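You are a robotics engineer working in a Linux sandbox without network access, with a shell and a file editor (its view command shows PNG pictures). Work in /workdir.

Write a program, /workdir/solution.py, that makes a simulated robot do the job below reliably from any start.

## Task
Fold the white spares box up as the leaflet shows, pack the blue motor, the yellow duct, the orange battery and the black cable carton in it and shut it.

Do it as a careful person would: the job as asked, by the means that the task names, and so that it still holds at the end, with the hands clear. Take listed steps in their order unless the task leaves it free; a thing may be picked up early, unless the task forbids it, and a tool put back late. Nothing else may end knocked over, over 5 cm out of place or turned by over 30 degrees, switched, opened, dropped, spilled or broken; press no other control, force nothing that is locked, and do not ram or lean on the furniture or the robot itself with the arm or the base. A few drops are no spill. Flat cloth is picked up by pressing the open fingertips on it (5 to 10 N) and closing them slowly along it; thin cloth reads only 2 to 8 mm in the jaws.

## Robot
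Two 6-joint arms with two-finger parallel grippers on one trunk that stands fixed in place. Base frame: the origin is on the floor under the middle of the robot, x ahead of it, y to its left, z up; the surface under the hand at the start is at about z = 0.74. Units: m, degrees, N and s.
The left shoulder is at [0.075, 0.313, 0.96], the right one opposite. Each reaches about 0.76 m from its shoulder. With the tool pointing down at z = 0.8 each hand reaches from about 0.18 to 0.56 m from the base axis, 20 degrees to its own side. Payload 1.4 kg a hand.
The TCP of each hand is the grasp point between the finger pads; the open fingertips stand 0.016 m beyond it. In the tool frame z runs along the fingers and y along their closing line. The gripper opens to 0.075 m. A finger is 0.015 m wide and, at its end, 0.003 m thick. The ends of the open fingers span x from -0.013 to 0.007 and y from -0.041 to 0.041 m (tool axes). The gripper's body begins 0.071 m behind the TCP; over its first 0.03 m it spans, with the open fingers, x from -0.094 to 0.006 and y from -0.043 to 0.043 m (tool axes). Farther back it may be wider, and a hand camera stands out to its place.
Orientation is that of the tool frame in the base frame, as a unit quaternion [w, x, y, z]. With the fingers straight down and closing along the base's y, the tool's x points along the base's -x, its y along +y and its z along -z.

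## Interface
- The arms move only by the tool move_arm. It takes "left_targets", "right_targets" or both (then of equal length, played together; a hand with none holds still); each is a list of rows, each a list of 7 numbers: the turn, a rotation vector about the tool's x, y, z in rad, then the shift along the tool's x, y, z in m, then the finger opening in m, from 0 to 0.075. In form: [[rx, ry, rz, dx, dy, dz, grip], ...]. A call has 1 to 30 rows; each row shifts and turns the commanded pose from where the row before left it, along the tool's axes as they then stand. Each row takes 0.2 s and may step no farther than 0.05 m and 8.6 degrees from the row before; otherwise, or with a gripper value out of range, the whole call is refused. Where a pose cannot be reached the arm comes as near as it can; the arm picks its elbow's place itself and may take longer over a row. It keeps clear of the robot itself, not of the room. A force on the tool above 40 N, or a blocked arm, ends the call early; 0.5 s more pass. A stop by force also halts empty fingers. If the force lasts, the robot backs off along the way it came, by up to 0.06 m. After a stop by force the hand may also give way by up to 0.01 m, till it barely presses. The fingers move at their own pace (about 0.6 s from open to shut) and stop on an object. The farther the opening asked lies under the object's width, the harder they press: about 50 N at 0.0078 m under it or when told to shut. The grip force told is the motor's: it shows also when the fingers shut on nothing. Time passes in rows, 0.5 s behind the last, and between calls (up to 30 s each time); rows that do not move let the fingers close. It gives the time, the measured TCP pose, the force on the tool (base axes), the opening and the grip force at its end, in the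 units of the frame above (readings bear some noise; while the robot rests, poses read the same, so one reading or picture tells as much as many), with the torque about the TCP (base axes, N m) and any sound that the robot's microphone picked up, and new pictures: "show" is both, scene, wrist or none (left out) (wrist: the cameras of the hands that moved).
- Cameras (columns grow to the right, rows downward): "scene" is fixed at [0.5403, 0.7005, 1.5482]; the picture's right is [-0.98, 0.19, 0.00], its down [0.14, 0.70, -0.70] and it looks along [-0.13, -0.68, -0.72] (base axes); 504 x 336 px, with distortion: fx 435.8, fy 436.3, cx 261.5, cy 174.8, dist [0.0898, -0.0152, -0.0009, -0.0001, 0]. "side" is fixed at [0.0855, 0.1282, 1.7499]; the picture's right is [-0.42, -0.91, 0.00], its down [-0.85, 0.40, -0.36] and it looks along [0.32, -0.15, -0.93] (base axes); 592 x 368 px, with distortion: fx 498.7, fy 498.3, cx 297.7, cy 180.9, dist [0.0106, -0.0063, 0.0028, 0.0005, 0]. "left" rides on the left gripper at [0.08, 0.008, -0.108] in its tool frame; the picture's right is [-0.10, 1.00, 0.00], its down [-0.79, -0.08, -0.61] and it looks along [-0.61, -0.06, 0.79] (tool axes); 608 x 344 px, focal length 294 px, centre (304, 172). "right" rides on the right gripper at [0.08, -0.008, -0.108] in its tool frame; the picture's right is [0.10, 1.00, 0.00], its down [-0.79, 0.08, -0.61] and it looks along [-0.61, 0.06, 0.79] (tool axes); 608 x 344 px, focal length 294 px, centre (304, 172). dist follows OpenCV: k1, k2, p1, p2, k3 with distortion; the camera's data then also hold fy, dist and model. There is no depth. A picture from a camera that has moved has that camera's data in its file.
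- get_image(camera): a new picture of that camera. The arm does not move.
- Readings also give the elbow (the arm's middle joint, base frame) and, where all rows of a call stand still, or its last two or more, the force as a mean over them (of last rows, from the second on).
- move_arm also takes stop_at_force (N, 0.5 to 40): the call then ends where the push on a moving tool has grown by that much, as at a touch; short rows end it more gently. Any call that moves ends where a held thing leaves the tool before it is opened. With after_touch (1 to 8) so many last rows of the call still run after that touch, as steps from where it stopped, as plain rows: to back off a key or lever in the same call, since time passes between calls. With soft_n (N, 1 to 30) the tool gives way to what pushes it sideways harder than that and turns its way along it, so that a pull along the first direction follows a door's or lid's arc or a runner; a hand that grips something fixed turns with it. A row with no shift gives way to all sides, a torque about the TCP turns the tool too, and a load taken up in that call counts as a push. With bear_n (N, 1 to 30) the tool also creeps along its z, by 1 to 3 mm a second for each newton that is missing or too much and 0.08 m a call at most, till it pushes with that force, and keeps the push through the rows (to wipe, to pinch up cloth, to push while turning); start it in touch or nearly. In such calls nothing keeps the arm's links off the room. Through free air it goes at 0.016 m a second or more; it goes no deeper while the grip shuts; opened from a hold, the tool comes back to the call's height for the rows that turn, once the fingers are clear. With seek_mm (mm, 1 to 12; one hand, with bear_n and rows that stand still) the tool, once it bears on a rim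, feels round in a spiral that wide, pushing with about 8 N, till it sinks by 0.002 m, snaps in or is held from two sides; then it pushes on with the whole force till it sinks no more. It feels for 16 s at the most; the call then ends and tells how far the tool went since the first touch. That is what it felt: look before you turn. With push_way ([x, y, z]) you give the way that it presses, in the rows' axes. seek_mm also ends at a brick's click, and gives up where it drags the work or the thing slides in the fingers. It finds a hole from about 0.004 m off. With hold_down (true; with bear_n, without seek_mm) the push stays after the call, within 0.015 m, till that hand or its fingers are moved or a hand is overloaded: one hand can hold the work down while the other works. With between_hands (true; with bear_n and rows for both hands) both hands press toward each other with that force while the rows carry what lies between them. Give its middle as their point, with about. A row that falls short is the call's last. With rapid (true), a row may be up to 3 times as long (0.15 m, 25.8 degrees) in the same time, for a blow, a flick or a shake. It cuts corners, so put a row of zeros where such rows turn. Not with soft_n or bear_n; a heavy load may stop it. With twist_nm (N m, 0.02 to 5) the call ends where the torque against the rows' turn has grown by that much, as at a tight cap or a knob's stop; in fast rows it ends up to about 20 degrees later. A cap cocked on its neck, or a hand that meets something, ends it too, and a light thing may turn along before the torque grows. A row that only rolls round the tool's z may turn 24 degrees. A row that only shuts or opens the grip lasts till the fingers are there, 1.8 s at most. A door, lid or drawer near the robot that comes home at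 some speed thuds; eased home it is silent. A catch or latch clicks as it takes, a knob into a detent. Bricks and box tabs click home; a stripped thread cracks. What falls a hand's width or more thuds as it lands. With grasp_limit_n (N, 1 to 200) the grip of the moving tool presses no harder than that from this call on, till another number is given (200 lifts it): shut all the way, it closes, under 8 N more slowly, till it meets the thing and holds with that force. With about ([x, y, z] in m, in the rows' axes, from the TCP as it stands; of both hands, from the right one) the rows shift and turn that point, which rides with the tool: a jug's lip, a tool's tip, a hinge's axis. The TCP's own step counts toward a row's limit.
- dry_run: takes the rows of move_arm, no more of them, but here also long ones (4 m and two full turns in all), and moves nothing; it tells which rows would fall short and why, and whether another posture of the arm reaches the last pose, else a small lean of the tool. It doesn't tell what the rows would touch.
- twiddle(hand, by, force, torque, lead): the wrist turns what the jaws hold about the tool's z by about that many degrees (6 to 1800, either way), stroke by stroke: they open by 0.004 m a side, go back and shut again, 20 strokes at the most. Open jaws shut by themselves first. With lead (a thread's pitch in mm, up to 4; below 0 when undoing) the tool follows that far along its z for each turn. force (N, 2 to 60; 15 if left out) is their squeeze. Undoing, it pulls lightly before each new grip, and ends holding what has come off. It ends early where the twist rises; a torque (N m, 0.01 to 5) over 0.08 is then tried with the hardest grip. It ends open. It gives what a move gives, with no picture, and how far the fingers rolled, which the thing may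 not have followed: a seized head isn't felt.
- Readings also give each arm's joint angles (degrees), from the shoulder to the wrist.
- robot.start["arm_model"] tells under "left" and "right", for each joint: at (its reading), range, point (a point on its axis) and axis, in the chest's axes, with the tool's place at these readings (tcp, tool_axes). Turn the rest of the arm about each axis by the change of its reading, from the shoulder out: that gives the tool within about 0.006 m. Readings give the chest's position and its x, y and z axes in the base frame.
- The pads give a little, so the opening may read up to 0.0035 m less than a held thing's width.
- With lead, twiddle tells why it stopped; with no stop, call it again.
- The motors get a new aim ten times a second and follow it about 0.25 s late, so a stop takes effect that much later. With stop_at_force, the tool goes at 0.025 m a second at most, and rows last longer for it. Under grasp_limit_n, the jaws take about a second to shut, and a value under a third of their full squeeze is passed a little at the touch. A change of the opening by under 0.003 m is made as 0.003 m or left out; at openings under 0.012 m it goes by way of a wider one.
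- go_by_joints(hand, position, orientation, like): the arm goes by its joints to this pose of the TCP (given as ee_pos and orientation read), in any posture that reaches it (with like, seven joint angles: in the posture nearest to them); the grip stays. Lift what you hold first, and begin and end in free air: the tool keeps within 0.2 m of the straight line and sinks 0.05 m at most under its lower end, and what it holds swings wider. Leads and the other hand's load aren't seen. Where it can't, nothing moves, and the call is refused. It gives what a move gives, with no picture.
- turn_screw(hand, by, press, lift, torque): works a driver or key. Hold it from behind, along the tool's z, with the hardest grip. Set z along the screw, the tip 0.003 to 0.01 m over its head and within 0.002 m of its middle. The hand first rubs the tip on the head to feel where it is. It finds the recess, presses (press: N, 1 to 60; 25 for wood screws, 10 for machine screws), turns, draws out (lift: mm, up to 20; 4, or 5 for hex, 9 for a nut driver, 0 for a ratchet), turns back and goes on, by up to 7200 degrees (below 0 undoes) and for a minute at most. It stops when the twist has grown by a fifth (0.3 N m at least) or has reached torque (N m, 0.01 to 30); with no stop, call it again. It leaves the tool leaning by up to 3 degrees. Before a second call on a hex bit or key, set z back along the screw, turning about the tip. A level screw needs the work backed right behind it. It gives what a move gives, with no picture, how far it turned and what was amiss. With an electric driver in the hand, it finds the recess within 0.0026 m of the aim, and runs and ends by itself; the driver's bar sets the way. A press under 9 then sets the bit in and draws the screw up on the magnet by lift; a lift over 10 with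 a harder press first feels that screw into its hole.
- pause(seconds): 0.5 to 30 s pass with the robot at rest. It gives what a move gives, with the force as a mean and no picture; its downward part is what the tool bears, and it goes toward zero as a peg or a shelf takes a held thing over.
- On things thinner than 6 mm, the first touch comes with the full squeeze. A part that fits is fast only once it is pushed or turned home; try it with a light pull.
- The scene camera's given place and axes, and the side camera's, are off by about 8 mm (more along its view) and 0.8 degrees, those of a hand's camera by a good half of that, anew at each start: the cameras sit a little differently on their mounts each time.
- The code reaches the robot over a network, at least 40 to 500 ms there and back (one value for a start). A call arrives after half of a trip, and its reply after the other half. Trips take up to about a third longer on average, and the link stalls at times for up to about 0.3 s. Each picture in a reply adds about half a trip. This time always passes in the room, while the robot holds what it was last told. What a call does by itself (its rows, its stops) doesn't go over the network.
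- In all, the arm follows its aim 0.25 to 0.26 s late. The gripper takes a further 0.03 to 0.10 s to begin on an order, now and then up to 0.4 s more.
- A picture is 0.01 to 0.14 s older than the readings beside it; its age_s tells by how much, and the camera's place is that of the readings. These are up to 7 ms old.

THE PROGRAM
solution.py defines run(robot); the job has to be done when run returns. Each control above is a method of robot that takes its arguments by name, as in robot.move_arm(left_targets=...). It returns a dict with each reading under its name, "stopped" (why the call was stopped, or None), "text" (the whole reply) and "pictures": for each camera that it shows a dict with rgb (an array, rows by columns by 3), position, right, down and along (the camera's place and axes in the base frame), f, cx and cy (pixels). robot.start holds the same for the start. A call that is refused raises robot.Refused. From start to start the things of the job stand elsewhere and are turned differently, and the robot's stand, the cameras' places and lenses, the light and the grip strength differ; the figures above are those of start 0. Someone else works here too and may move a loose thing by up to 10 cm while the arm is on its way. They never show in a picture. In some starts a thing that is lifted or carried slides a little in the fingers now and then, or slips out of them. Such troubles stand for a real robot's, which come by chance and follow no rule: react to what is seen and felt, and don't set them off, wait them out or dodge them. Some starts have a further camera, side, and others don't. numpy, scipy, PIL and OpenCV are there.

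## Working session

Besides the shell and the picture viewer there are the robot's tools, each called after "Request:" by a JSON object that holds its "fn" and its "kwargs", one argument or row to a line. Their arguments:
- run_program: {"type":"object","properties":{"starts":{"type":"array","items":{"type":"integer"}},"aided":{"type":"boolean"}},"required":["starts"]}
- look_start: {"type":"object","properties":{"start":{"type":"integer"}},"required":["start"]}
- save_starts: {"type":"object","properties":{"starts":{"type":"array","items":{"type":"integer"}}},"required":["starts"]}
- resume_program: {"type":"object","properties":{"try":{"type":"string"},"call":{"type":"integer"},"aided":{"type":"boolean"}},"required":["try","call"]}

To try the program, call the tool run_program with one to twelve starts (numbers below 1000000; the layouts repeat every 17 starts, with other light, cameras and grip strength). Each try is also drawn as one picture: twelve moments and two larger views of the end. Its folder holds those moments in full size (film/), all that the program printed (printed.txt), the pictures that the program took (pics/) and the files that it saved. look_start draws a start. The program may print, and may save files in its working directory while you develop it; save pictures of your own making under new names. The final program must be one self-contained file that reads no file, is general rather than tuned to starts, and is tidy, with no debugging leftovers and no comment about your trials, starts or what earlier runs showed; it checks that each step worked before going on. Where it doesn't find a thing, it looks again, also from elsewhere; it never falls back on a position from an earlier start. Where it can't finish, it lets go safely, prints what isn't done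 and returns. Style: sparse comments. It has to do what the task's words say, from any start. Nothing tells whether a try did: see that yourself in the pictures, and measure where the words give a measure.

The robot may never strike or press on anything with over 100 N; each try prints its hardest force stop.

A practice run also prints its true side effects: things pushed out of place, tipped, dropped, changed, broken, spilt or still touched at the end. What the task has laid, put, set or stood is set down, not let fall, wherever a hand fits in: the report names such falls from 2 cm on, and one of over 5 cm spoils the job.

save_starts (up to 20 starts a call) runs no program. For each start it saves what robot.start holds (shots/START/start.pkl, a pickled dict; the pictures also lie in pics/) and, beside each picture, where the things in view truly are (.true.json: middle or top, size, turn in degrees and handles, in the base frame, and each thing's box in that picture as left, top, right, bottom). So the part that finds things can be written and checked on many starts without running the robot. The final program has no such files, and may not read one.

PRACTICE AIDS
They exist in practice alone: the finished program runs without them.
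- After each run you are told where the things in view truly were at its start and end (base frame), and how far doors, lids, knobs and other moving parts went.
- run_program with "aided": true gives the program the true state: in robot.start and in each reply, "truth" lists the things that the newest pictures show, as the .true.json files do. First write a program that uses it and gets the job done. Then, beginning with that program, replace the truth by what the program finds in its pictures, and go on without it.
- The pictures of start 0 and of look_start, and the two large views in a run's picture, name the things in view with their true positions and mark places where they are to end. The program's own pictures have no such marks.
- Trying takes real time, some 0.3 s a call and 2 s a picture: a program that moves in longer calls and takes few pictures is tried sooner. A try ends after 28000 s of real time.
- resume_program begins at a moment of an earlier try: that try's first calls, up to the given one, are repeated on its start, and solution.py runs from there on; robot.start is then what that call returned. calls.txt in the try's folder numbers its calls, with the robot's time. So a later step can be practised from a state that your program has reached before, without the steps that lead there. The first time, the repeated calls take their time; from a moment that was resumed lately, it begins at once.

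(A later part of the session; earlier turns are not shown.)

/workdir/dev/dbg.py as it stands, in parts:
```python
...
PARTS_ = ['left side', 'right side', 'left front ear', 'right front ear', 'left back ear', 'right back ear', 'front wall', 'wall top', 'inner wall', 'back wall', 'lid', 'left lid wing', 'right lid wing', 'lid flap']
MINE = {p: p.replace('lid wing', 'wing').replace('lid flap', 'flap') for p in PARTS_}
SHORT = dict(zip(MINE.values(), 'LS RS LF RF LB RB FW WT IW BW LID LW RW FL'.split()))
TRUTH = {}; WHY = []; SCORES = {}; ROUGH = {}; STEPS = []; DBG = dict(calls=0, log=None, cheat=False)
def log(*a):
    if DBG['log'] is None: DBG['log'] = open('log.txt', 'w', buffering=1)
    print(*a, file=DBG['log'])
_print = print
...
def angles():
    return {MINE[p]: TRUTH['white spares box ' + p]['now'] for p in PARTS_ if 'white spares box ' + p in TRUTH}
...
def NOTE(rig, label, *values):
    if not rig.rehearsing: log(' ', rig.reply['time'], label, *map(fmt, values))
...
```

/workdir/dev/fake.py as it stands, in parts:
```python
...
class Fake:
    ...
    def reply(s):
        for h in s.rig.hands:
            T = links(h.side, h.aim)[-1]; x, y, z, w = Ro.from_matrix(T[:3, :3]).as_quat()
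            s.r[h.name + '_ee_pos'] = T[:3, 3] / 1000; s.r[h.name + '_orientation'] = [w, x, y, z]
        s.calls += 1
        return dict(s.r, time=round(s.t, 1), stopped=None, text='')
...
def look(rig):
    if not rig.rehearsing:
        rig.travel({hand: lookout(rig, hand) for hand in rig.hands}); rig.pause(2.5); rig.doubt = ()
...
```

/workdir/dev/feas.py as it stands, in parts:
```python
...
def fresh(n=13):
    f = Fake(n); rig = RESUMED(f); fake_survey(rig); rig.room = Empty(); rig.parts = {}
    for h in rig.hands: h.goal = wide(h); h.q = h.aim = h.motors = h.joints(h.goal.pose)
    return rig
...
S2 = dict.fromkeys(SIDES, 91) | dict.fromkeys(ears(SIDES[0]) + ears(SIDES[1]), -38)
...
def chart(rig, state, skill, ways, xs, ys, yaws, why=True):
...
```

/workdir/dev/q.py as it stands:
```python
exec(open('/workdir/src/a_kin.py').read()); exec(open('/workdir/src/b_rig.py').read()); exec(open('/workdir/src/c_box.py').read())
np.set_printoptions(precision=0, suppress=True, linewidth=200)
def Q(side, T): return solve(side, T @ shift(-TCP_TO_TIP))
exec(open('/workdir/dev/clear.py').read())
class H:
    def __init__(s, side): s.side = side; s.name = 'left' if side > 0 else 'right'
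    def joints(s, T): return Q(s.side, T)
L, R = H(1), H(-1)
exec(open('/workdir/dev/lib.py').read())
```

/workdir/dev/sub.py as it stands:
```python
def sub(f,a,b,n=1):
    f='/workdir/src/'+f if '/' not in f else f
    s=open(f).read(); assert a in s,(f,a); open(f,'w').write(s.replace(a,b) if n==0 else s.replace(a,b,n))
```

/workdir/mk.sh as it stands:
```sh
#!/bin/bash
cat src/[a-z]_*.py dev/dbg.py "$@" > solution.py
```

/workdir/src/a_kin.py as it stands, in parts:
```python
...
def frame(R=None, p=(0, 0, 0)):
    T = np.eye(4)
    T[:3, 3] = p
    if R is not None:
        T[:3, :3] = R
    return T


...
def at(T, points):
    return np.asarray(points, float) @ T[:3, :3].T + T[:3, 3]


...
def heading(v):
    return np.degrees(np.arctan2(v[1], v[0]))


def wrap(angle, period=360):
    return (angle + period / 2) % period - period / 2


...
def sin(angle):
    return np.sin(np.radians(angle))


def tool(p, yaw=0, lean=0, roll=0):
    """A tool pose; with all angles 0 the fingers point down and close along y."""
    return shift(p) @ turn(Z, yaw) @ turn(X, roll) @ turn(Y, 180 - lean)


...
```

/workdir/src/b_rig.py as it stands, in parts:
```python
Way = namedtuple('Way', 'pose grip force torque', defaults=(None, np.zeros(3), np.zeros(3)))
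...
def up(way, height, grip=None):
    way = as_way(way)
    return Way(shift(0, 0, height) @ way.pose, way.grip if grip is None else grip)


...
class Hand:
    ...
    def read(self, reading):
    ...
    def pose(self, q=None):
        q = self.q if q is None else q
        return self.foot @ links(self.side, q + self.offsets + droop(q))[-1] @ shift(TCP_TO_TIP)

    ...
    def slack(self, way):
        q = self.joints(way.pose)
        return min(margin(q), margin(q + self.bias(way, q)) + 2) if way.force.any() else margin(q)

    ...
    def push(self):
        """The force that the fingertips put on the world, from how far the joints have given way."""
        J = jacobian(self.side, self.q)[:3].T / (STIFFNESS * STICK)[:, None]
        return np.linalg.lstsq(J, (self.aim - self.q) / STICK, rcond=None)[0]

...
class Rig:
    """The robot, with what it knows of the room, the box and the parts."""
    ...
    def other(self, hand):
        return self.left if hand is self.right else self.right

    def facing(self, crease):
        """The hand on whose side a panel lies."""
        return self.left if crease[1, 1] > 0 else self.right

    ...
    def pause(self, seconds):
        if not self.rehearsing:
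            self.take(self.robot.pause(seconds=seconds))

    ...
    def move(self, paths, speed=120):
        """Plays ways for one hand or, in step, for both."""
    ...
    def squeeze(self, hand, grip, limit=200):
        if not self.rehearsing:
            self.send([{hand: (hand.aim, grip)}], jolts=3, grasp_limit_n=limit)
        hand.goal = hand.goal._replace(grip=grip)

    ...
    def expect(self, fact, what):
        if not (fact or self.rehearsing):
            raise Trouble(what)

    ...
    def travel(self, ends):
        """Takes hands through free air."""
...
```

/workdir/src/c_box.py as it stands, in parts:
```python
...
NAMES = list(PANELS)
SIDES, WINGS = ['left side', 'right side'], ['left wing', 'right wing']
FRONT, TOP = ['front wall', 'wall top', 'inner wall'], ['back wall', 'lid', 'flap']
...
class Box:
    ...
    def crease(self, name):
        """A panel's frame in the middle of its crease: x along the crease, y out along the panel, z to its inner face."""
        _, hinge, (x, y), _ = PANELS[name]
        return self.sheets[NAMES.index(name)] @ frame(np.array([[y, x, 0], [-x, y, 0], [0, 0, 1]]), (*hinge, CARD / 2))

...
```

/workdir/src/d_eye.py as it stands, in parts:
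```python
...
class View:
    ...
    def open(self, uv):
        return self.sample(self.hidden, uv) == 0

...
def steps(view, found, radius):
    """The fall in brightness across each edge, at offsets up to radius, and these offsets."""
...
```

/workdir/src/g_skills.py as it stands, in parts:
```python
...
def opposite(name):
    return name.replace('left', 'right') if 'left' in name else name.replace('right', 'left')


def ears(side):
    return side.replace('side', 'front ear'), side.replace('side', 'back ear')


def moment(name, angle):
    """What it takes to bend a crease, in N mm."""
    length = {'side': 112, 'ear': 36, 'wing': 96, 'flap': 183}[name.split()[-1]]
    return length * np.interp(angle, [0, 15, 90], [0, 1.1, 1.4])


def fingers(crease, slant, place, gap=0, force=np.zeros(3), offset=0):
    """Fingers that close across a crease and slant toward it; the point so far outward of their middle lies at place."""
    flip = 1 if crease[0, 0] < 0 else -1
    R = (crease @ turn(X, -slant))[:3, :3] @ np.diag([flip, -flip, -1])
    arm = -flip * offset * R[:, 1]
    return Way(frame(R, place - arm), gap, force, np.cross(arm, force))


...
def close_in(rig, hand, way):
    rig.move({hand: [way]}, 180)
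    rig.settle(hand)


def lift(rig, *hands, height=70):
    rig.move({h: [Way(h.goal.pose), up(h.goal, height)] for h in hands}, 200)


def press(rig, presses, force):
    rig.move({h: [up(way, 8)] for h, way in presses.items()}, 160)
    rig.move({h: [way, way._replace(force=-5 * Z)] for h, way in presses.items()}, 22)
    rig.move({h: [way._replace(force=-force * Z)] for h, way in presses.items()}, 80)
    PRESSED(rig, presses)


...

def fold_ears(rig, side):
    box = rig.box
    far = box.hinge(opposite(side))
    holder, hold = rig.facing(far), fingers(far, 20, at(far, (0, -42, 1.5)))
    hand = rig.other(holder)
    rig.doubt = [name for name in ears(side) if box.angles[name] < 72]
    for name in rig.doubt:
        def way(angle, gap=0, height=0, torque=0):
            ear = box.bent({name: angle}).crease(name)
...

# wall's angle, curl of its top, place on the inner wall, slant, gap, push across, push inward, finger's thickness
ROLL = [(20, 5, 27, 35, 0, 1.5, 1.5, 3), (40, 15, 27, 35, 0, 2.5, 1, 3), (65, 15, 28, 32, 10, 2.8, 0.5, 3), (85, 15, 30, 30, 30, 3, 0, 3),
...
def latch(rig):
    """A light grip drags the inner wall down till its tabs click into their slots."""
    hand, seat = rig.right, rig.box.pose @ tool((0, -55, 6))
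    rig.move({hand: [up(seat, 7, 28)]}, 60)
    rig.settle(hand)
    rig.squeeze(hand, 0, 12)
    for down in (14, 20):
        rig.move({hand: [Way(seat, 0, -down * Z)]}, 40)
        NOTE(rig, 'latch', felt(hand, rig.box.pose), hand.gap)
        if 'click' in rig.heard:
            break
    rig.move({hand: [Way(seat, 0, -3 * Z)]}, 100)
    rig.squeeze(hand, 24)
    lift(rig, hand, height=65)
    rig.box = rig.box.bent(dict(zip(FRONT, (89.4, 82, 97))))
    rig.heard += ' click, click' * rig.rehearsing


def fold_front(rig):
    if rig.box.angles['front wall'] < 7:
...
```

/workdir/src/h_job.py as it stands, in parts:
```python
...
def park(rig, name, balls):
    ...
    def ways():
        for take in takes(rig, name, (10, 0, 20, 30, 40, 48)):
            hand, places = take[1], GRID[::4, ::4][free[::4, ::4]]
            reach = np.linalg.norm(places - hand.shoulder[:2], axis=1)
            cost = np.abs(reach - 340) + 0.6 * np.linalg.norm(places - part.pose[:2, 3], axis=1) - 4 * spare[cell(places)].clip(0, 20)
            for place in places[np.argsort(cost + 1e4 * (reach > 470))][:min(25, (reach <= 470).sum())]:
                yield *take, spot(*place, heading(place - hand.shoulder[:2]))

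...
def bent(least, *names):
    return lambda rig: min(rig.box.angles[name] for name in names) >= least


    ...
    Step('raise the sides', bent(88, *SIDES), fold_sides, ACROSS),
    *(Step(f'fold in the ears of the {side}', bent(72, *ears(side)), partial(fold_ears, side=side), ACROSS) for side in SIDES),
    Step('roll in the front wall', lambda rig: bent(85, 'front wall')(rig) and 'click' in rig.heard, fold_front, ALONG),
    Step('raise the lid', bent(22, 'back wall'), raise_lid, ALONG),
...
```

View /workdir/runs/052_start13/film.png

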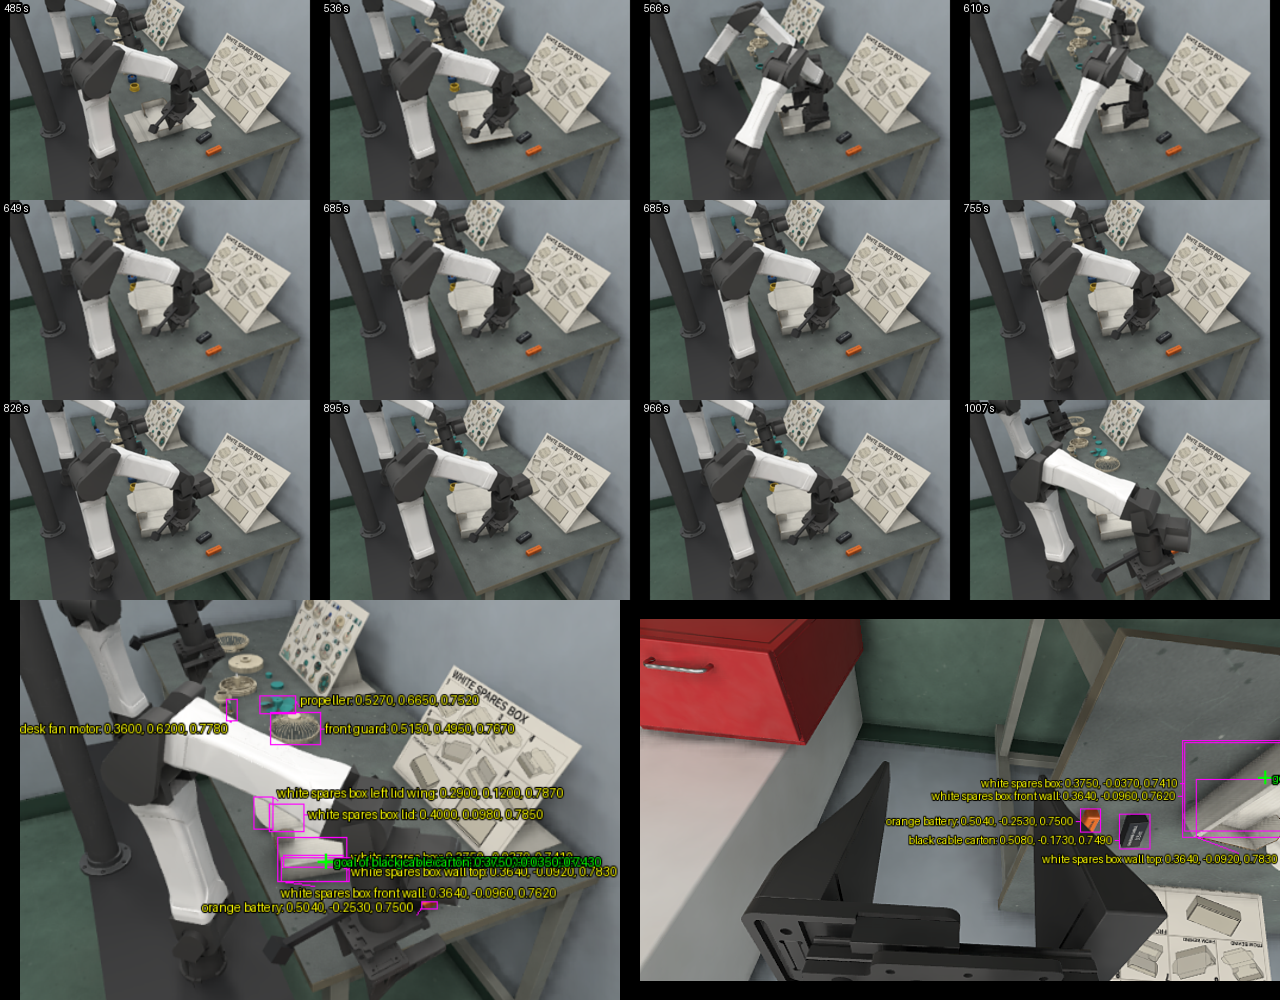

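```bash
cd /workdir; sed -n '40,46p;200,221p' dev/lib.py; grep -n -i -B1 -A12 "raise\|lid up" runs/042_start13/printed.txt runs/043_start13/printed.txt | cut -c1-200 | head -40; grep -n "raise_lid" -B3 -A3 runs/04[23]_start13/solution.py | tail -30; sed -n 1,200p runs/052_start13/calls.txt | awk '$2>=578 && $2<=580'
```

```text
def finger(C, s, r, z, slant, gap, inward=0, across=0, down=0, base=None, which=1, along=0):
    """The outer finger's pad edge at a point of crease frame C; slant is taken from frame base."""
    R = (C if base is None else base)[:3, :3] @ turn(X, -slant)[:3, :3] @ np.diag([s, -s, -1])
    pad = np.array([0, -which * s * gap / 2, 0])
    F = C[:3, :3] @ [0, -inward, across] - down * Z
    return Way(frame(R, at(C, (along, r, z))) @ shift(-pad), gap, F, np.cross(R @ pad, F))

def front_grip(box, yaw=0):
    return box.pose @ tool((0, -55.8, 20), yaw)

def raise_lid(rig, h, holder):
    box = true_box().bent({'back wall': 0, 'lid': 0, 'flap': 0}); C = box.crease('back wall'); s = -1
    A = front_grip(box)
    def f(a, r, slant, across=0, inward=0, z=-1.5):
        D = C @ turn(X, a)
        R = C[:3, :3] @ turn(X, -slant)[:3, :3] @ np.diag([s, -s, -1])
        F = across * D[:3, 2] - inward * D[:3, 1]
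        return Way(frame(R, at(D, (0, r, z))) @ shift(0, -3 * s, 0), 0, F)
    travel(rig, {h: up(f(0, 200, 40), 60)})
    pinch(rig, holder, A)
    rig.move({holder: [up(A, 28)]}, 100); print('lifted', brief(), TRUTH.get('white spares box lid flap'))
    rig.move({h: [f(0, 200, 40, z=8)]}, 150); rig.settle(h, within=1.5)
    rig.move({h: [f(0, 172, 40, z=8), f(8, 172, 40, 0, 1)]}, 60); print('under', at(inv(C), h.touch()), brief())
    rig.move({holder: [up(A, 5)]}, 100); rig.move({holder: [Way(A, 0, -10 * Z)]}, 30); HOLD[holder] = holder.goal
    for a in (20, 40, 60, 80, 98, 110):
        work(rig, h, [f(b, 170 - 0.15 * max(b - 60, 0), 40 - 0.3 * max(b - 80, 0), 1.5, np.interp(b, [20, 60], [1, 0])) for b in (a - 10, a)], 120, 0); print(a, at(inv(C @ turn(X, a)), h.touch()), h.push(), brief())
    rig.take(rig.robot.pause(seconds=2)); print(brief())
    rig.move({h: [f(b, 170, 40) for b in (100, 80, 60, 50)] + [f(48, 215, 40)]}, 160); print('raised', brief())

runs/042_start13/printed.txt-13-[375 -8 742 y-2 t1] LS=89.9 RS=90.1 FW=90.5 WT=82.0 IW=98.7 BW=90.6 LID=25.8 FL=2.0
runs/042_start13/printed.txt:14:raised [375 -8 741 y-2 t0] LS=89.9 RS=90.1 FW=89.9 WT=82.0 IW=98.7 BW=45.4 LID=10.6 FL=1.5
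runs/042_start13/printed.txt-15-MARK g time 442.2 call 268
runs/042_start13/printed.txt-16-placed [457 -49 743 y7 t1] LS=89.9 RS=90.1 FW=89.5 WT=81.9 IW=98.7 BW=45.1 LID=10.6 FL=1.5
runs/042_start13/printed.txt-17-Traceback (most recent call last):
runs/042_start13/printed.txt-18-  File "<frozen runpy>", line 203, in _run_module_as_main
runs/042_start13/printed.txt-19-  File "<frozen runpy>", line 88, in _run_code
runs/042_start13/printed.txt-21-    got = runpy.run_path("solution.py")["run"](Robot())
runs/042_start13/printed.txt-22-  File "solution.py", line 364, in run
runs/042_start13/printed.txt-23-    main(robot)
runs/042_start13/printed.txt-24-    ~~~~^^^^^^^
runs/042_start13/printed.txt-25-  File "solution.py", line 775, in main
runs/042_start13/printed.txt-26-    fold_wing(rig,L,'left wing',lid,24); mark(rig,'h')
--
runs/042_start13/printed.txt-31-  File "solution.py", line 440, in travel
runs/042_start13/printed.txt:32:    if margin(q1) < 0.2: raise Trouble(f'{h.name} cannot reach {end.pose[:3,3]} {q1}')
runs/042_start13/printed.txt-33-                         ^^^^^^^^^^^^^^^^^^^^^^^^^^^^^^^^^^^^^^^^^^^^^^^^^^^^^^^^^^^^^
runs/042_start13/printed.txt-34-<run_path>.Trouble: left cannot reach [295.5  81.7 879.4] [  51.9  -15.5  155.3    4.4   96.1 -118.1]
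runs/042_start13/solution.py-625-def front_grip(box, yaw=0):
runs/042_start13/solution.py-626-    return box.pose @ tool((0, -55.8, 20), yaw)
runs/042_start13/solution.py-627-
runs/042_start13/solution.py:628:def raise_lid(rig, h, holder):
runs/042_start13/solution.py-629-    box = true_box().bent({'back wall': 0, 'lid': 0, 'flap': 0}); C = box.crease('back wall'); s = -1
runs/042_start13/solution.py-630-    A = front_grip(box)
runs/042_start13/solution.py-631-    def f(a, r, slant, across=0, inward=0, z=-1.5):
--
runs/042_start13/solution.py-769-def main(robot):
runs/042_start13/solution.py-770-    rig,L,R=harness(robot); restore(rig,'041_start13/in')
runs/042_start13/solution.py-771-    click(rig,R); mark(rig,'f')
runs/042_start13/solution.py:772:    raise_lid(rig,L,R); mark(rig,'g')
runs/042_start13/solution.py-773-    lid={'back wall':47,'lid':13}
runs/042_start13/solution.py-774-    place(rig,R,shift(450,-50,TABLE)@turn(Z,7))
runs/042_start13/solution.py-775-    fold_wing(rig,L,'left wing',lid,24); mark(rig,'h')
--
runs/043_start13/solution.py-625-def front_grip(box, yaw=0):
runs/043_start13/solution.py-626-    return box.pose @ tool((0, -55.8, 20), yaw)
runs/043_start13/solution.py-627-
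runs/043_start13/solution.py:628:def raise_lid(rig, h, holder):
runs/043_start13/solution.py-629-    box = true_box().bent({'back wall': 0, 'lid': 0, 'flap': 0}); C = box.crease('back wall'); s = -1
runs/043_start13/solution.py-630-    A = front_grip(box)
runs/043_start13/solution.py-631-    def f(a, r, slant, across=0, inward=0, z=-1.5):
```

```bash
cd /workdir; cut -c1-220 runs/042_start13/printed.txt | head -14; head -3 runs/052_start13/calls.txt; grep " 578.8 " runs/052_start13/calls.txt; ls runs/052_start13/state* | head -4
```

```text
  ! heard: click, click
clicked [375 -7 742 y-2 t0] LS=90.1 RS=90.1 FW=89.3 WT=81.7 IW=97.2
MARK f time 407.6 call 244
gap 8.6
lifted [376 -8 770 y-2 t1] LS=90.1 RS=90.1 FW=89.5 WT=82.0 IW=98.6 {'name': 'white spares box lid flap', 'centre': [0.383, 0.216, 0.768], 'handles': [[0.384, 0.225, 0.768]], 'moves': 'turns', 'axis': [1.0, -0.04, 0.0], '
under [ -3.2 176.   22.5] [376 -8 770 y-2 t1] LS=90.1 RS=90.1 FW=89.5 WT=82.0 IW=98.6 BW=1.4 LID=1.1
20 [ -3.5 176.5  -2.2] [ 0.1 -2.1  4.4] [375 -8 742 y-2 t0] LS=90.1 RS=90.1 FW=90.4 WT=82.0 IW=98.7 BW=11.3 LID=10.6 FL=1.5
40 [ -1.9 174.8  -3.9] [ 0.  -1.3  5.1] [375 -8 742 y-2 t0] LS=90.1 RS=90.1 FW=90.4 WT=82.0 IW=98.7 BW=26.4 LID=15.3 FL=2.9
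60 [ -3.2 166.4  -2.3] [-0.   1.9  8. ] [375 -8 742 y-2 t1] LS=89.9 RS=90.1 FW=90.5 WT=82.0 IW=98.7 BW=42.8 LID=19.2 FL=3.1
80 [ -1.8 162.    3. ] [0.2 3.  7.6] [375 -8 742 y-2 t1] LS=89.9 RS=90.1 FW=90.5 WT=82.0 IW=98.7 BW=65.2 LID=18.6 FL=2.8
98 [ -2.3 155.7   5.1] [0.2 2.2 7.3] [375 -8 742 y-2 t1] LS=89.9 RS=90.1 FW=90.4 WT=82.0 IW=98.7 BW=85.6 LID=17.2 FL=2.1
110 [  0.4 152.2   2.1] [-0.7  0.9  6. ] [375 -8 742 y-2 t1] LS=89.9 RS=90.1 FW=90.5 WT=82.0 IW=98.7 BW=90.6 LID=25.8 FL=2.0
[375 -8 742 y-2 t1] LS=89.9 RS=90.1 FW=90.5 WT=82.0 IW=98.7 BW=90.6 LID=25.8 FL=2.0
raised [375 -8 741 y-2 t0] LS=89.9 RS=90.1 FW=89.9 WT=82.0 IW=98.7 BW=45.4 LID=10.6 FL=1.5
1 3.1 s move_arm
2 3.3 s get_image
3 3.5 s get_image
391 578.8 s pause
runs/052_start13/state_00486.5_45453.pkl
runs/052_start13/state_00506.4_44225.pkl
runs/052_start13/state_00578.8_44582.pkl
runs/052_start13/state_00615.2_44862.pkl
```

```bash
cd /workdir; cat >> dev/dbg.py <<'EOF'
_debug, _send = debug, Rig.send
def debug(rig):
    _debug(rig)
    if DBG.get('trace'):
        a = angles(); b = TRUTH['white spares box']
        log('     ', rig.reply['time'], [round(1000 * v) for v in b['centre']], b['yaw'], b['tilt'], *[f'{SHORT[n]}={a[n]:.0f}' for n in NAMES if n in a and SHORT[n] in DBG['trace'].split() and TRUTH['white spares box ' + next(p for p in PARTS_ if MINE[p] == n)]['when'] == rig.reply['time']], *[h.push() for h in rig.hands if h.name in DBG['trace']])
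def _split_send(self, steps, jolts=0, **options):
    n = DBG.get('split') or 10 ** 6
    for i in range(0, len(steps), n): _send(self, steps[i:i + n], jolts, **options)
Rig.send = _split_send
_MARK = MARK
def MARK(rig):
    _MARK(rig); DBG['marks'] = DBG.get('marks', 0) + 1
    if DBG['marks'] > DBG.get('most', 999): raise SystemExit
EOF
echo "DBG.update(cheat=True, trace='BW LID FL LB RB LS RS left', split=3, most=1)" > dev/t.py; ./mk.sh dev/t.py
```

```text
(no output)
```

Request:
{"fn": "resume_program", "kwargs": {
  "try": "052_start13",
  "call": 391,
  "aided": true
}}

```text
start 13: the program ran to its end; ended at 625 s after 42 calls; force stops 0; side effects: none; picture: runs/053_start13/film.png
truly, at the start (base frame, m): white spares box middle [0.365, 0.034, 0.741], turned -98.0 degrees; blue motor middle [0.445, 0.357, 0.754], turned -2.0 degrees; white spares box inside top [0.367, 0.034, 0.743], turned -98.0 degrees; yellow duct middle [0.388, 0.245, 0.753], turned -75.0 degrees; orange battery middle [0.396, -0.182, 0.75], turned -99.0 degrees; black cable carton middle [0.605, -0.148, 0.749], turned 174.0 degrees; white spares box right side middle [0.347, -0.087, 0.741], turned to 0.0 degrees (shut 90.0, open 0.0); white spares box right front ear middle [0.267, -0.075, 0.741], turned to -0.0 degrees (shut 90.0, open 0.0); white spares box left front ear middle [0.302, 0.166, 0.741], turned to -0.0 degrees (shut 90.0, open 0.0); white spares box left side middle [0.383, 0.155, 0.741], turned to 0.0 degrees (shut 90.0, open 0.0); white spares box right back ear middle [0.426, -0.098, 0.741], turned to 0.0 degrees (shut 90.0, open 0.0); white spares box front wall middle [0.286, 0.045, 0.741], turned to -0.0 degrees (shut 90.0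, open 0.0); white spares box left back ear middle [0.461, 0.143, 0.741], turned to 0.0 degrees (shut 90.0, open 0.0); white spares box wall top middle [0.263, 0.049, 0.741], turned to -0.0 degrees (shut 90.0, open 0.0); white spares box inner wall middle [0.239, 0.052, 0.741], turned to -0.0 degrees (shut 90.0, open 0.0); white spares box back wall middle [0.444, 0.022, 0.741], turned to -0.0 degrees (shut 90.0, open 0.0)
truly, at the end (base frame, m): white spares box middle [0.393, -0.006, 0.741], turned -11.0 degrees; blue motor middle [0.38, 0.372, 0.754], turned 3.0 degrees; white spares box inside top [0.394, -0.004, 0.743], turned -11.0 degrees; yellow duct middle [0.364, 0.292, 0.753], turned -68.0 degrees; orange battery middle [0.504, -0.253, 0.75], turned -175.0 degrees; black cable carton middle [0.508, -0.173, 0.749], turned -163.0 degrees; white spares box lid flap middle [0.43, 0.187, 0.824], turned to 1.3 degrees (shut 90.0, open 0.0); white spares box left lid wing middle [0.311, 0.157, 0.782], turned to 1.1 degrees (shut 90.0, open 0.0); white spares box lid middle [0.42, 0.134, 0.78], turned to 32.4 degrees (shut 90.0, open 0.0); white spares box left back ear middle [0.327, 0.067, 0.762], turned to 82.1 degrees (shut 90.0, open 0.0); white spares box wall top middle [0.383, -0.061, 0.783], turned to 80.8 degrees (shut 90.0, open 0.0); white spares box front wall middle [0.382, -0.064, 0.762], turned to 89.3 degrees (shut 90.0, open 0.0); white spares box inner wall middle [0.384, -0.057, 0.764], turned to 98.1 degrees (shut 90.0, open 0.0); white spares box back wall middle [0.408, 0.073, 0.744], turned to 6.4 degrees (shut 90.0, open 0.0); white spares box right lid wing middle [0.53, 0.114, 0.782], turned to 1.1 degrees (shut 90.0, open 0.0); white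 spares box left side middle [0.294, 0.014, 0.762], turned to 89.6 degrees (shut 90.0, open 0.0)
truly, parts that move: white spares box right side turns from 90 (shut) to 0 (open) degrees: 0 at the start, 0 to 90 on the way, 89.6 at the end; white spares box right front ear turns from 90 (shut) to 0 (open) degrees: -0 at the start, -0 to 90.1 on the way, 89.5 at the end; white spares box left front ear turns from 90 (shut) to 0 (open) degrees: -0 at the start, -0 to 90.1 on the way, 89.5 at the end; white spares box left side turns from 90 (shut) to 0 (open) degrees: 0 at the start, 0 to 90.8 on the way, 89.6 at the end; white spares box right back ear turns from 90 (shut) to 0 (open) degrees: 0 at the start, 0 to 81.9 on the way, 81.9 at the end; white spares box front wall turns from 90 (shut) to 0 (open) degrees: -0 at the start, -0.1 to 90.6 on the way, 89.3 at the end; white spares box left back ear turns from 90 (shut) to 0 (open) degrees: 0 at the start, 0 to 85.1 on the way, 82.1 at the end; white spares box wall top turns from 90 (shut) to 0 (open) degrees: -0 at the start, -0 to 98.4 on the way, 80.8 at the end
debug stop
```

```bash
cd /workdir; cut -c1-150 runs/053_start13/log.txt | uniq -f1 | tail -42
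```

```text
== 578.8 stage 6 raise the lid | cpu 1
  578.8 raise the lid 0.63
      580.2 [393, -6, 742] -11.0 0 LB=81 BW=-0 LID=0 FL=0 [-0.4  0.3  6.1]
      581.5 [393, -6, 742] -11.0 0 LS=90 RS=90 LID=0 FL=0 [-0.   0.4  3.8]
      582.6 [393, -6, 742] -11.0 0 LS=90 RS=90 LB=81 LID=0 FL=0 [ 0.  -0.2  2.7]
      583.5 [393, -6, 742] -11.0 0 LS=90 RS=90 LB=81 LID=0 FL=0 [ 0.  -0.3  2.6]
      586.3 [393, -6, 742] -11.0 0 LS=90 RS=90 LB=81 LID=0 FL=0 [ 0.  -0.3  2.5]
      587.2 [393, -6, 742] -11.0 0 LS=90 RS=90 RB=81 LID=0 FL=0 [ 0.  -0.3  2.5]
      588.2 [393, -6, 742] -11.0 0 LS=90 RS=90 LB=81 BW=-0 FL=0 [-0.1 -0.2  2.7]
      589.3 [393, -6, 742] -11.0 0 LS=90 RS=90 LB=81 BW=-0 FL=0 [-0.1 -0.3  2.6]
      590.4 [394, -5, 770] -11.0 0 LS=90 RS=90 LB=81 LID=-0 FL=0 [-0.1 -0.3  2.6]
      591.5 [394, -5, 770] -11.0 0 LS=90 RS=90 LB=81 LID=-0 FL=0 [ 0.1 -2.  -0.5]
      592.3 [394, -5, 771] -11.0 0 LS=90 RS=90 LB=81 LID=-0 FL=0 [-0.9 -3.3 -1.6]
      593.2 [394, -5, 771] -11.0 0 LS=90 RS=90 LB=81 LID=-0 FL=0 [-0.2 -1.6  0.6]
      594.1 [394, -5, 771] -11.0 0 LS=90 RS=90 LB=81 LID=-0 FL=0 [0.8 0.4 3.2]
      594.9 [394, -5, 771] -11.0 0 LS=90 RS=90 LB=81 LID=-0 FL=0 [ 0.4 -0.1  2.4]
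      596.2 [394, -5, 771] -11.0 0 LS=90 RS=90 LB=81 LID=-0 FL=0 [ 0.1 -1.7  0.7]
      597.3 [394, -6, 771] -11.0 0 LS=90 RS=90 LID=1 FL=0 [-0.6 -1.8  1.4]
      598.4 [394, -5, 749] -11.0 1 LS=90 RS=90 BW=4 LID=4 FL=0 [-0.6 -1.8  1.5]
      599.6 [393, -5, 742] -11.0 1 LS=90 RS=90 BW=5 LID=4 FL=0 [-0.6 -1.8  1.5]
      600.7 [393, -5, 742] -11.0 1 LS=90 RS=90 BW=5 LID=4 FL=0 [-0.6 -1.7  1.6]
      602.0 [393, -6, 743] -11.0 1 LS=90 RS=90 BW=12 LID=10 FL=1 [-0.6 -2.9  1.8]
      603.3 [393, -6, 743] -11.0 2 LS=90 RS=90 BW=20 LID=16 FL=3 [-0.9 -2.4  2.7]
      604.5 [393, -6, 743] -11.0 2 LS=90 RS=90 BW=23 LID=30 FL=3 [-0.7 -1.4  3.5]
      606.0 [393, -6, 743] -11.0 2 LS=90 RS=90 BW=24 LID=47 FL=3 [-0.7 -1.2  3.9]
      607.2 [393, -6, 743] -11.0 2 LS=90 RS=90 BW=25 LID=66 FL=3 [-0.7 -0.4  4.2]
      608.5 [393, -6, 742] -11.0 1 LS=90 RS=90 LB=82 RB=82 BW=6 [-0.   1.1  3.8]
      609.8 [393, -6, 742] -11.0 1 LS=90 RS=90 LB=82 RB=82 BW=6 [-0.4  0.8  3.1]
      612.4 [393, -6, 742] -11.0 1 LS=90 RS=90 LB=82 RB=82 BW=6 [-0.4  0.8  3.2]
      613.7 [393, -6, 742] -11.0 1 LS=90 RS=90 LB=82 RB=82 BW=6 [-0.1  2.9  6.2]
      615.0 [393, -6, 742] -11.0 1 LS=90 RS=90 LB=82 LID=33 FL=1 [0.  1.6 4.2]
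      616.3 [393, -6, 742] -11.0 1 LS=90 RS=90 LB=82 BW=6 FL=1 [-0.1  1.4  3.1]
      617.8 [393, -6, 741] -11.0 0 LS=90 RS=90 LB=82 RB=82 FL=1 [-0.2  1.4  3.3]
      618.6 [393, -6, 741] -11.0 0 LS=90 RS=90 RB=82 LID=32 FL=1 [-0.2  1.4  3.3]
      619.9 [393, -6, 741] -11.0 0 LS=90 RS=90 LID=32 FL=1 [-0.5  0.9  3.9]
      621.2 [393, -6, 741] -11.0 0 LB=82 BW=6 LID=32 FL=1 [-0.6  0.2  3.8]
      622.3 [393, -6, 741] -11.0 0 LB=82 BW=6 LID=32 FL=1 [-1.2 -0.1  4.2]
      623.5 [393, -6, 741] -11.0 0 LB=82 BW=6 LID=32 FL=1 [-1.2 -0.   4.3]
  623.5 look [394.8  -6.7 -10.7] share 0.69 off [ 0.1 -0.5  0.6] BW 9/6 LID 28/32 FL 3/1 CHEAT
>> debug stop
```

```bash
cd /workdir; python - <<'EOF'
exec(open('/workdir/dev/sub.py').read())
s=open('src/g_skills.py').read()
a=s.index('def fold_ears('); b=s.index("# wall's angle, curl")
s=s[:a]+'''def turn_ear(rig, hand, name, also):
    """Pinches a front ear and turns it with the wrist."""
    box, now = rig.box, rig.box.angles[name]

    def way(angle, gap=0, height=0, torque=0):
        ear = box.bent({name: angle}).crease(name)
        sense = np.sign(ear[2, 0])
        grip = ear @ frame(np.array([[0, 0, -sense], [-1, 0, 0], [0, sense, 0]]), (sense * (2 + height), 34, 0))
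        return Way(grip, gap, 0 * Z, torque * ear[:3, 0])

    def astride(angle, height):
        return Way(frame(way(angle).pose[:3, :3], way(now, 0, height).pose[:3, 3]), min(28 + 0.7 * (angle - now), 75))

    start = next((a for a in np.arange(now, now + 76, 2) if hand.slack(astride(a, 55)) > 5), now + 76)
    also(astride(start, 55))
    close_in(rig, hand, astride(start, 25))
    rig.move({hand: [astride(start, 0), way(start, 8)]}, 80)
    rig.squeeze(hand, 0)
    rig.expect(0.8 < hand.gap < 5, f'the fingers missed the {name}')
    rig.move({hand: [way(a, 0, 0, moment(name, a)) for a in np.linspace(start, 158, 8)[1:]]}, 100)
    rig.pause(3)
    rig.move({hand: [way(a, 0, 0, 0.8 * (a - 88)) for a in (135, 112, 90)] + [way(90, 25), way(90, 25, 55)]}, 100)
    rig.box = box.bent({name: 88})


def crimp_ear(rig, hand, name, also):
    """Sweeps a back ear round with one finger and squeezes it against its side; else it would jam the back wall."""
    hinge, now = rig.box.hinge(name), rig.box.angles[name]
    out = np.sign(hinge[:3, 0] @ Z)
    yaw = heading(hinge[:3, 1])
    flip = 1 if abs(wrap(yaw - heading(hinge[:3, 3] - hand.shoulder))) < 100 else -1

    def way(inward, back, gap=36, height=0):
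        return Way(tool(at(hinge, (out * height, back + 8 * (1 - flip), inward - gap / 2)), yaw + 90 * (1 - flip)), gap)

    first = min(47 * sin(now) - 18, 24) if now < 60 else 24
    also(way(first, 24, 36, 55))
    close_in(rig, hand, way(first, 24, 36, 25))
    rig.move({hand: [way(first, 24), way(25, 24), way(25, -20)]}, 70)
    rig.move({hand: [way(7.5, -20, 9)]}, 30)
    rig.pause(2)
    NOTE(rig, 'crimp', hand.gap)
    rig.move({hand: [way(25, -20), way(25, 8), way(25, 8, 36, 55)]}, 80)
    rig.box = rig.box.bent({name: 93})


def fold_ears(rig, side):
    far = rig.box.hinge(opposite(side))
    holder, hold = rig.facing(far), fingers(far, 20, at(far, (0, -42, 1.5)))
    hand = rig.other(holder)

    def go(way):
        if holder.goal.force.any():
            return rig.travel({hand: way})
        rig.travel({hand: way, holder: up(hold, 65)})
        press(rig, {holder: hold}, 22)

    rig.doubt = [side, *ears(side)]
    for name, skill in zip(ears(side), (turn_ear, crimp_ear)):
        if rig.box.angles[name] < 85:
            skill(rig, hand, name, go)
    lift(rig, holder)
    look(rig)


'''+s[b:]
open('src/g_skills.py','w').write(s)
h='h_job.py'
sub(h,"bent(72, *ears(side))","bent(85, *ears(side))")
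sub(h,"bent(85, 'front wall')","bent(80, 'front wall')")
sub(h,"(10, 0, 20, 30, 40, 48)","(10, 0, 20, 30, -20, 40, 48, -30)")
sub('g_skills.py','''    rig.box = rig.box.bent(dict(zip(FRONT, (89.4, 82, 97))))
    rig.heard += ' click, click' * rig.rehearsing
''','''    rig.heard += ' click, click' * rig.rehearsing
    if 'click' in rig.heard:
        rig.box, rig.doubt = rig.box.bent(dict(zip(FRONT + ['left front ear', 'right front ear'] + SIDES, (89.4, 82, 97, 90, 90, 90, 90)))), ()
''')
EOF
./mk.sh; cat > dev/f1.py <<'EOF'
exec(open('/workdir/dev/feas.py').read())
rig=fresh(); xs=range(290,480,30); ys=range(-80,81,40)
_print('ears L'); chart(rig,S2,fold_ears,[(SIDES[0],)],xs,ys,(-120,-105,-90,-75,-60))
_print('ears L'); chart(rig,S2,fold_ears,[(SIDES[0],)],xs,ys,(60,75,90,105,120))
EOF
python dev/f1.py
```

```text
ears L
      yaw -120     yaw -105     yaw -90      yaw -75      yaw -60     ys [-80, -40, 0, 40, 80]
 290  . . . . .    . . . . .    . . . . .    . . . . .    . . . . .
 320  . . . . .    2 2 2 . .    . . . . .    . . . . .    . . . . .
 350  . . . . .    . # 5 . .    4 4 4 5 6    . . . . .    . . . . .
 380  . . . . .    . . . . .    # # # # #    8 8 7 8 8    . . . . .
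 410  . . . . .    . . . . .    . # # # 8    # # # # #    . . . 5 .
 440  . . . . .    . . . . .    . . . # 3    . # # # #    . . . . .
 470  . . . . .    . . . . .    . . . . .    . . . . .    . . . . .
    [('the left hand cann@go:1447', 57), ('an arm would come @go:1447', 44), ('an arm would come @turn_ear:1409', 12), ('the left hand cann@go:1446', 10), ('the right hand can@go:1447', 10)]
ears L
      yaw 60       yaw 75       yaw 90       yaw 105      yaw 120     ys [-80, -40, 0, 40, 80]
 290  . . . . .    . . . . .    . . . . .    . . . . .    . . . . .
 320  . . . . .    . . . . .    . . . . .    . . . . .    . . . . .
 350  . . . . .    . . . . .    . . . . .    . . . . .    . . . . .
 380  . . . . .    . . . . .    . . . 2 .    . . . . .    . . . . .
 410  . . . . .    2 # # # .    . . . . .    . . . . .    . . . . .
 440  . . 6 # .    . 8 # . .    . . . . .    . . . . .    . . . . .
 470  . . . . .    . . . . .    . . . . .    . . . . .    . . . . .
    [('the right hand can@turn_ear:1412', 48), ('the right hand can@go:1447', 48), ('an arm would come @crimp_ear:1431', 30), ('an arm would come @go:1446', 22), ('an arm would come @go:1448', 10)]
```

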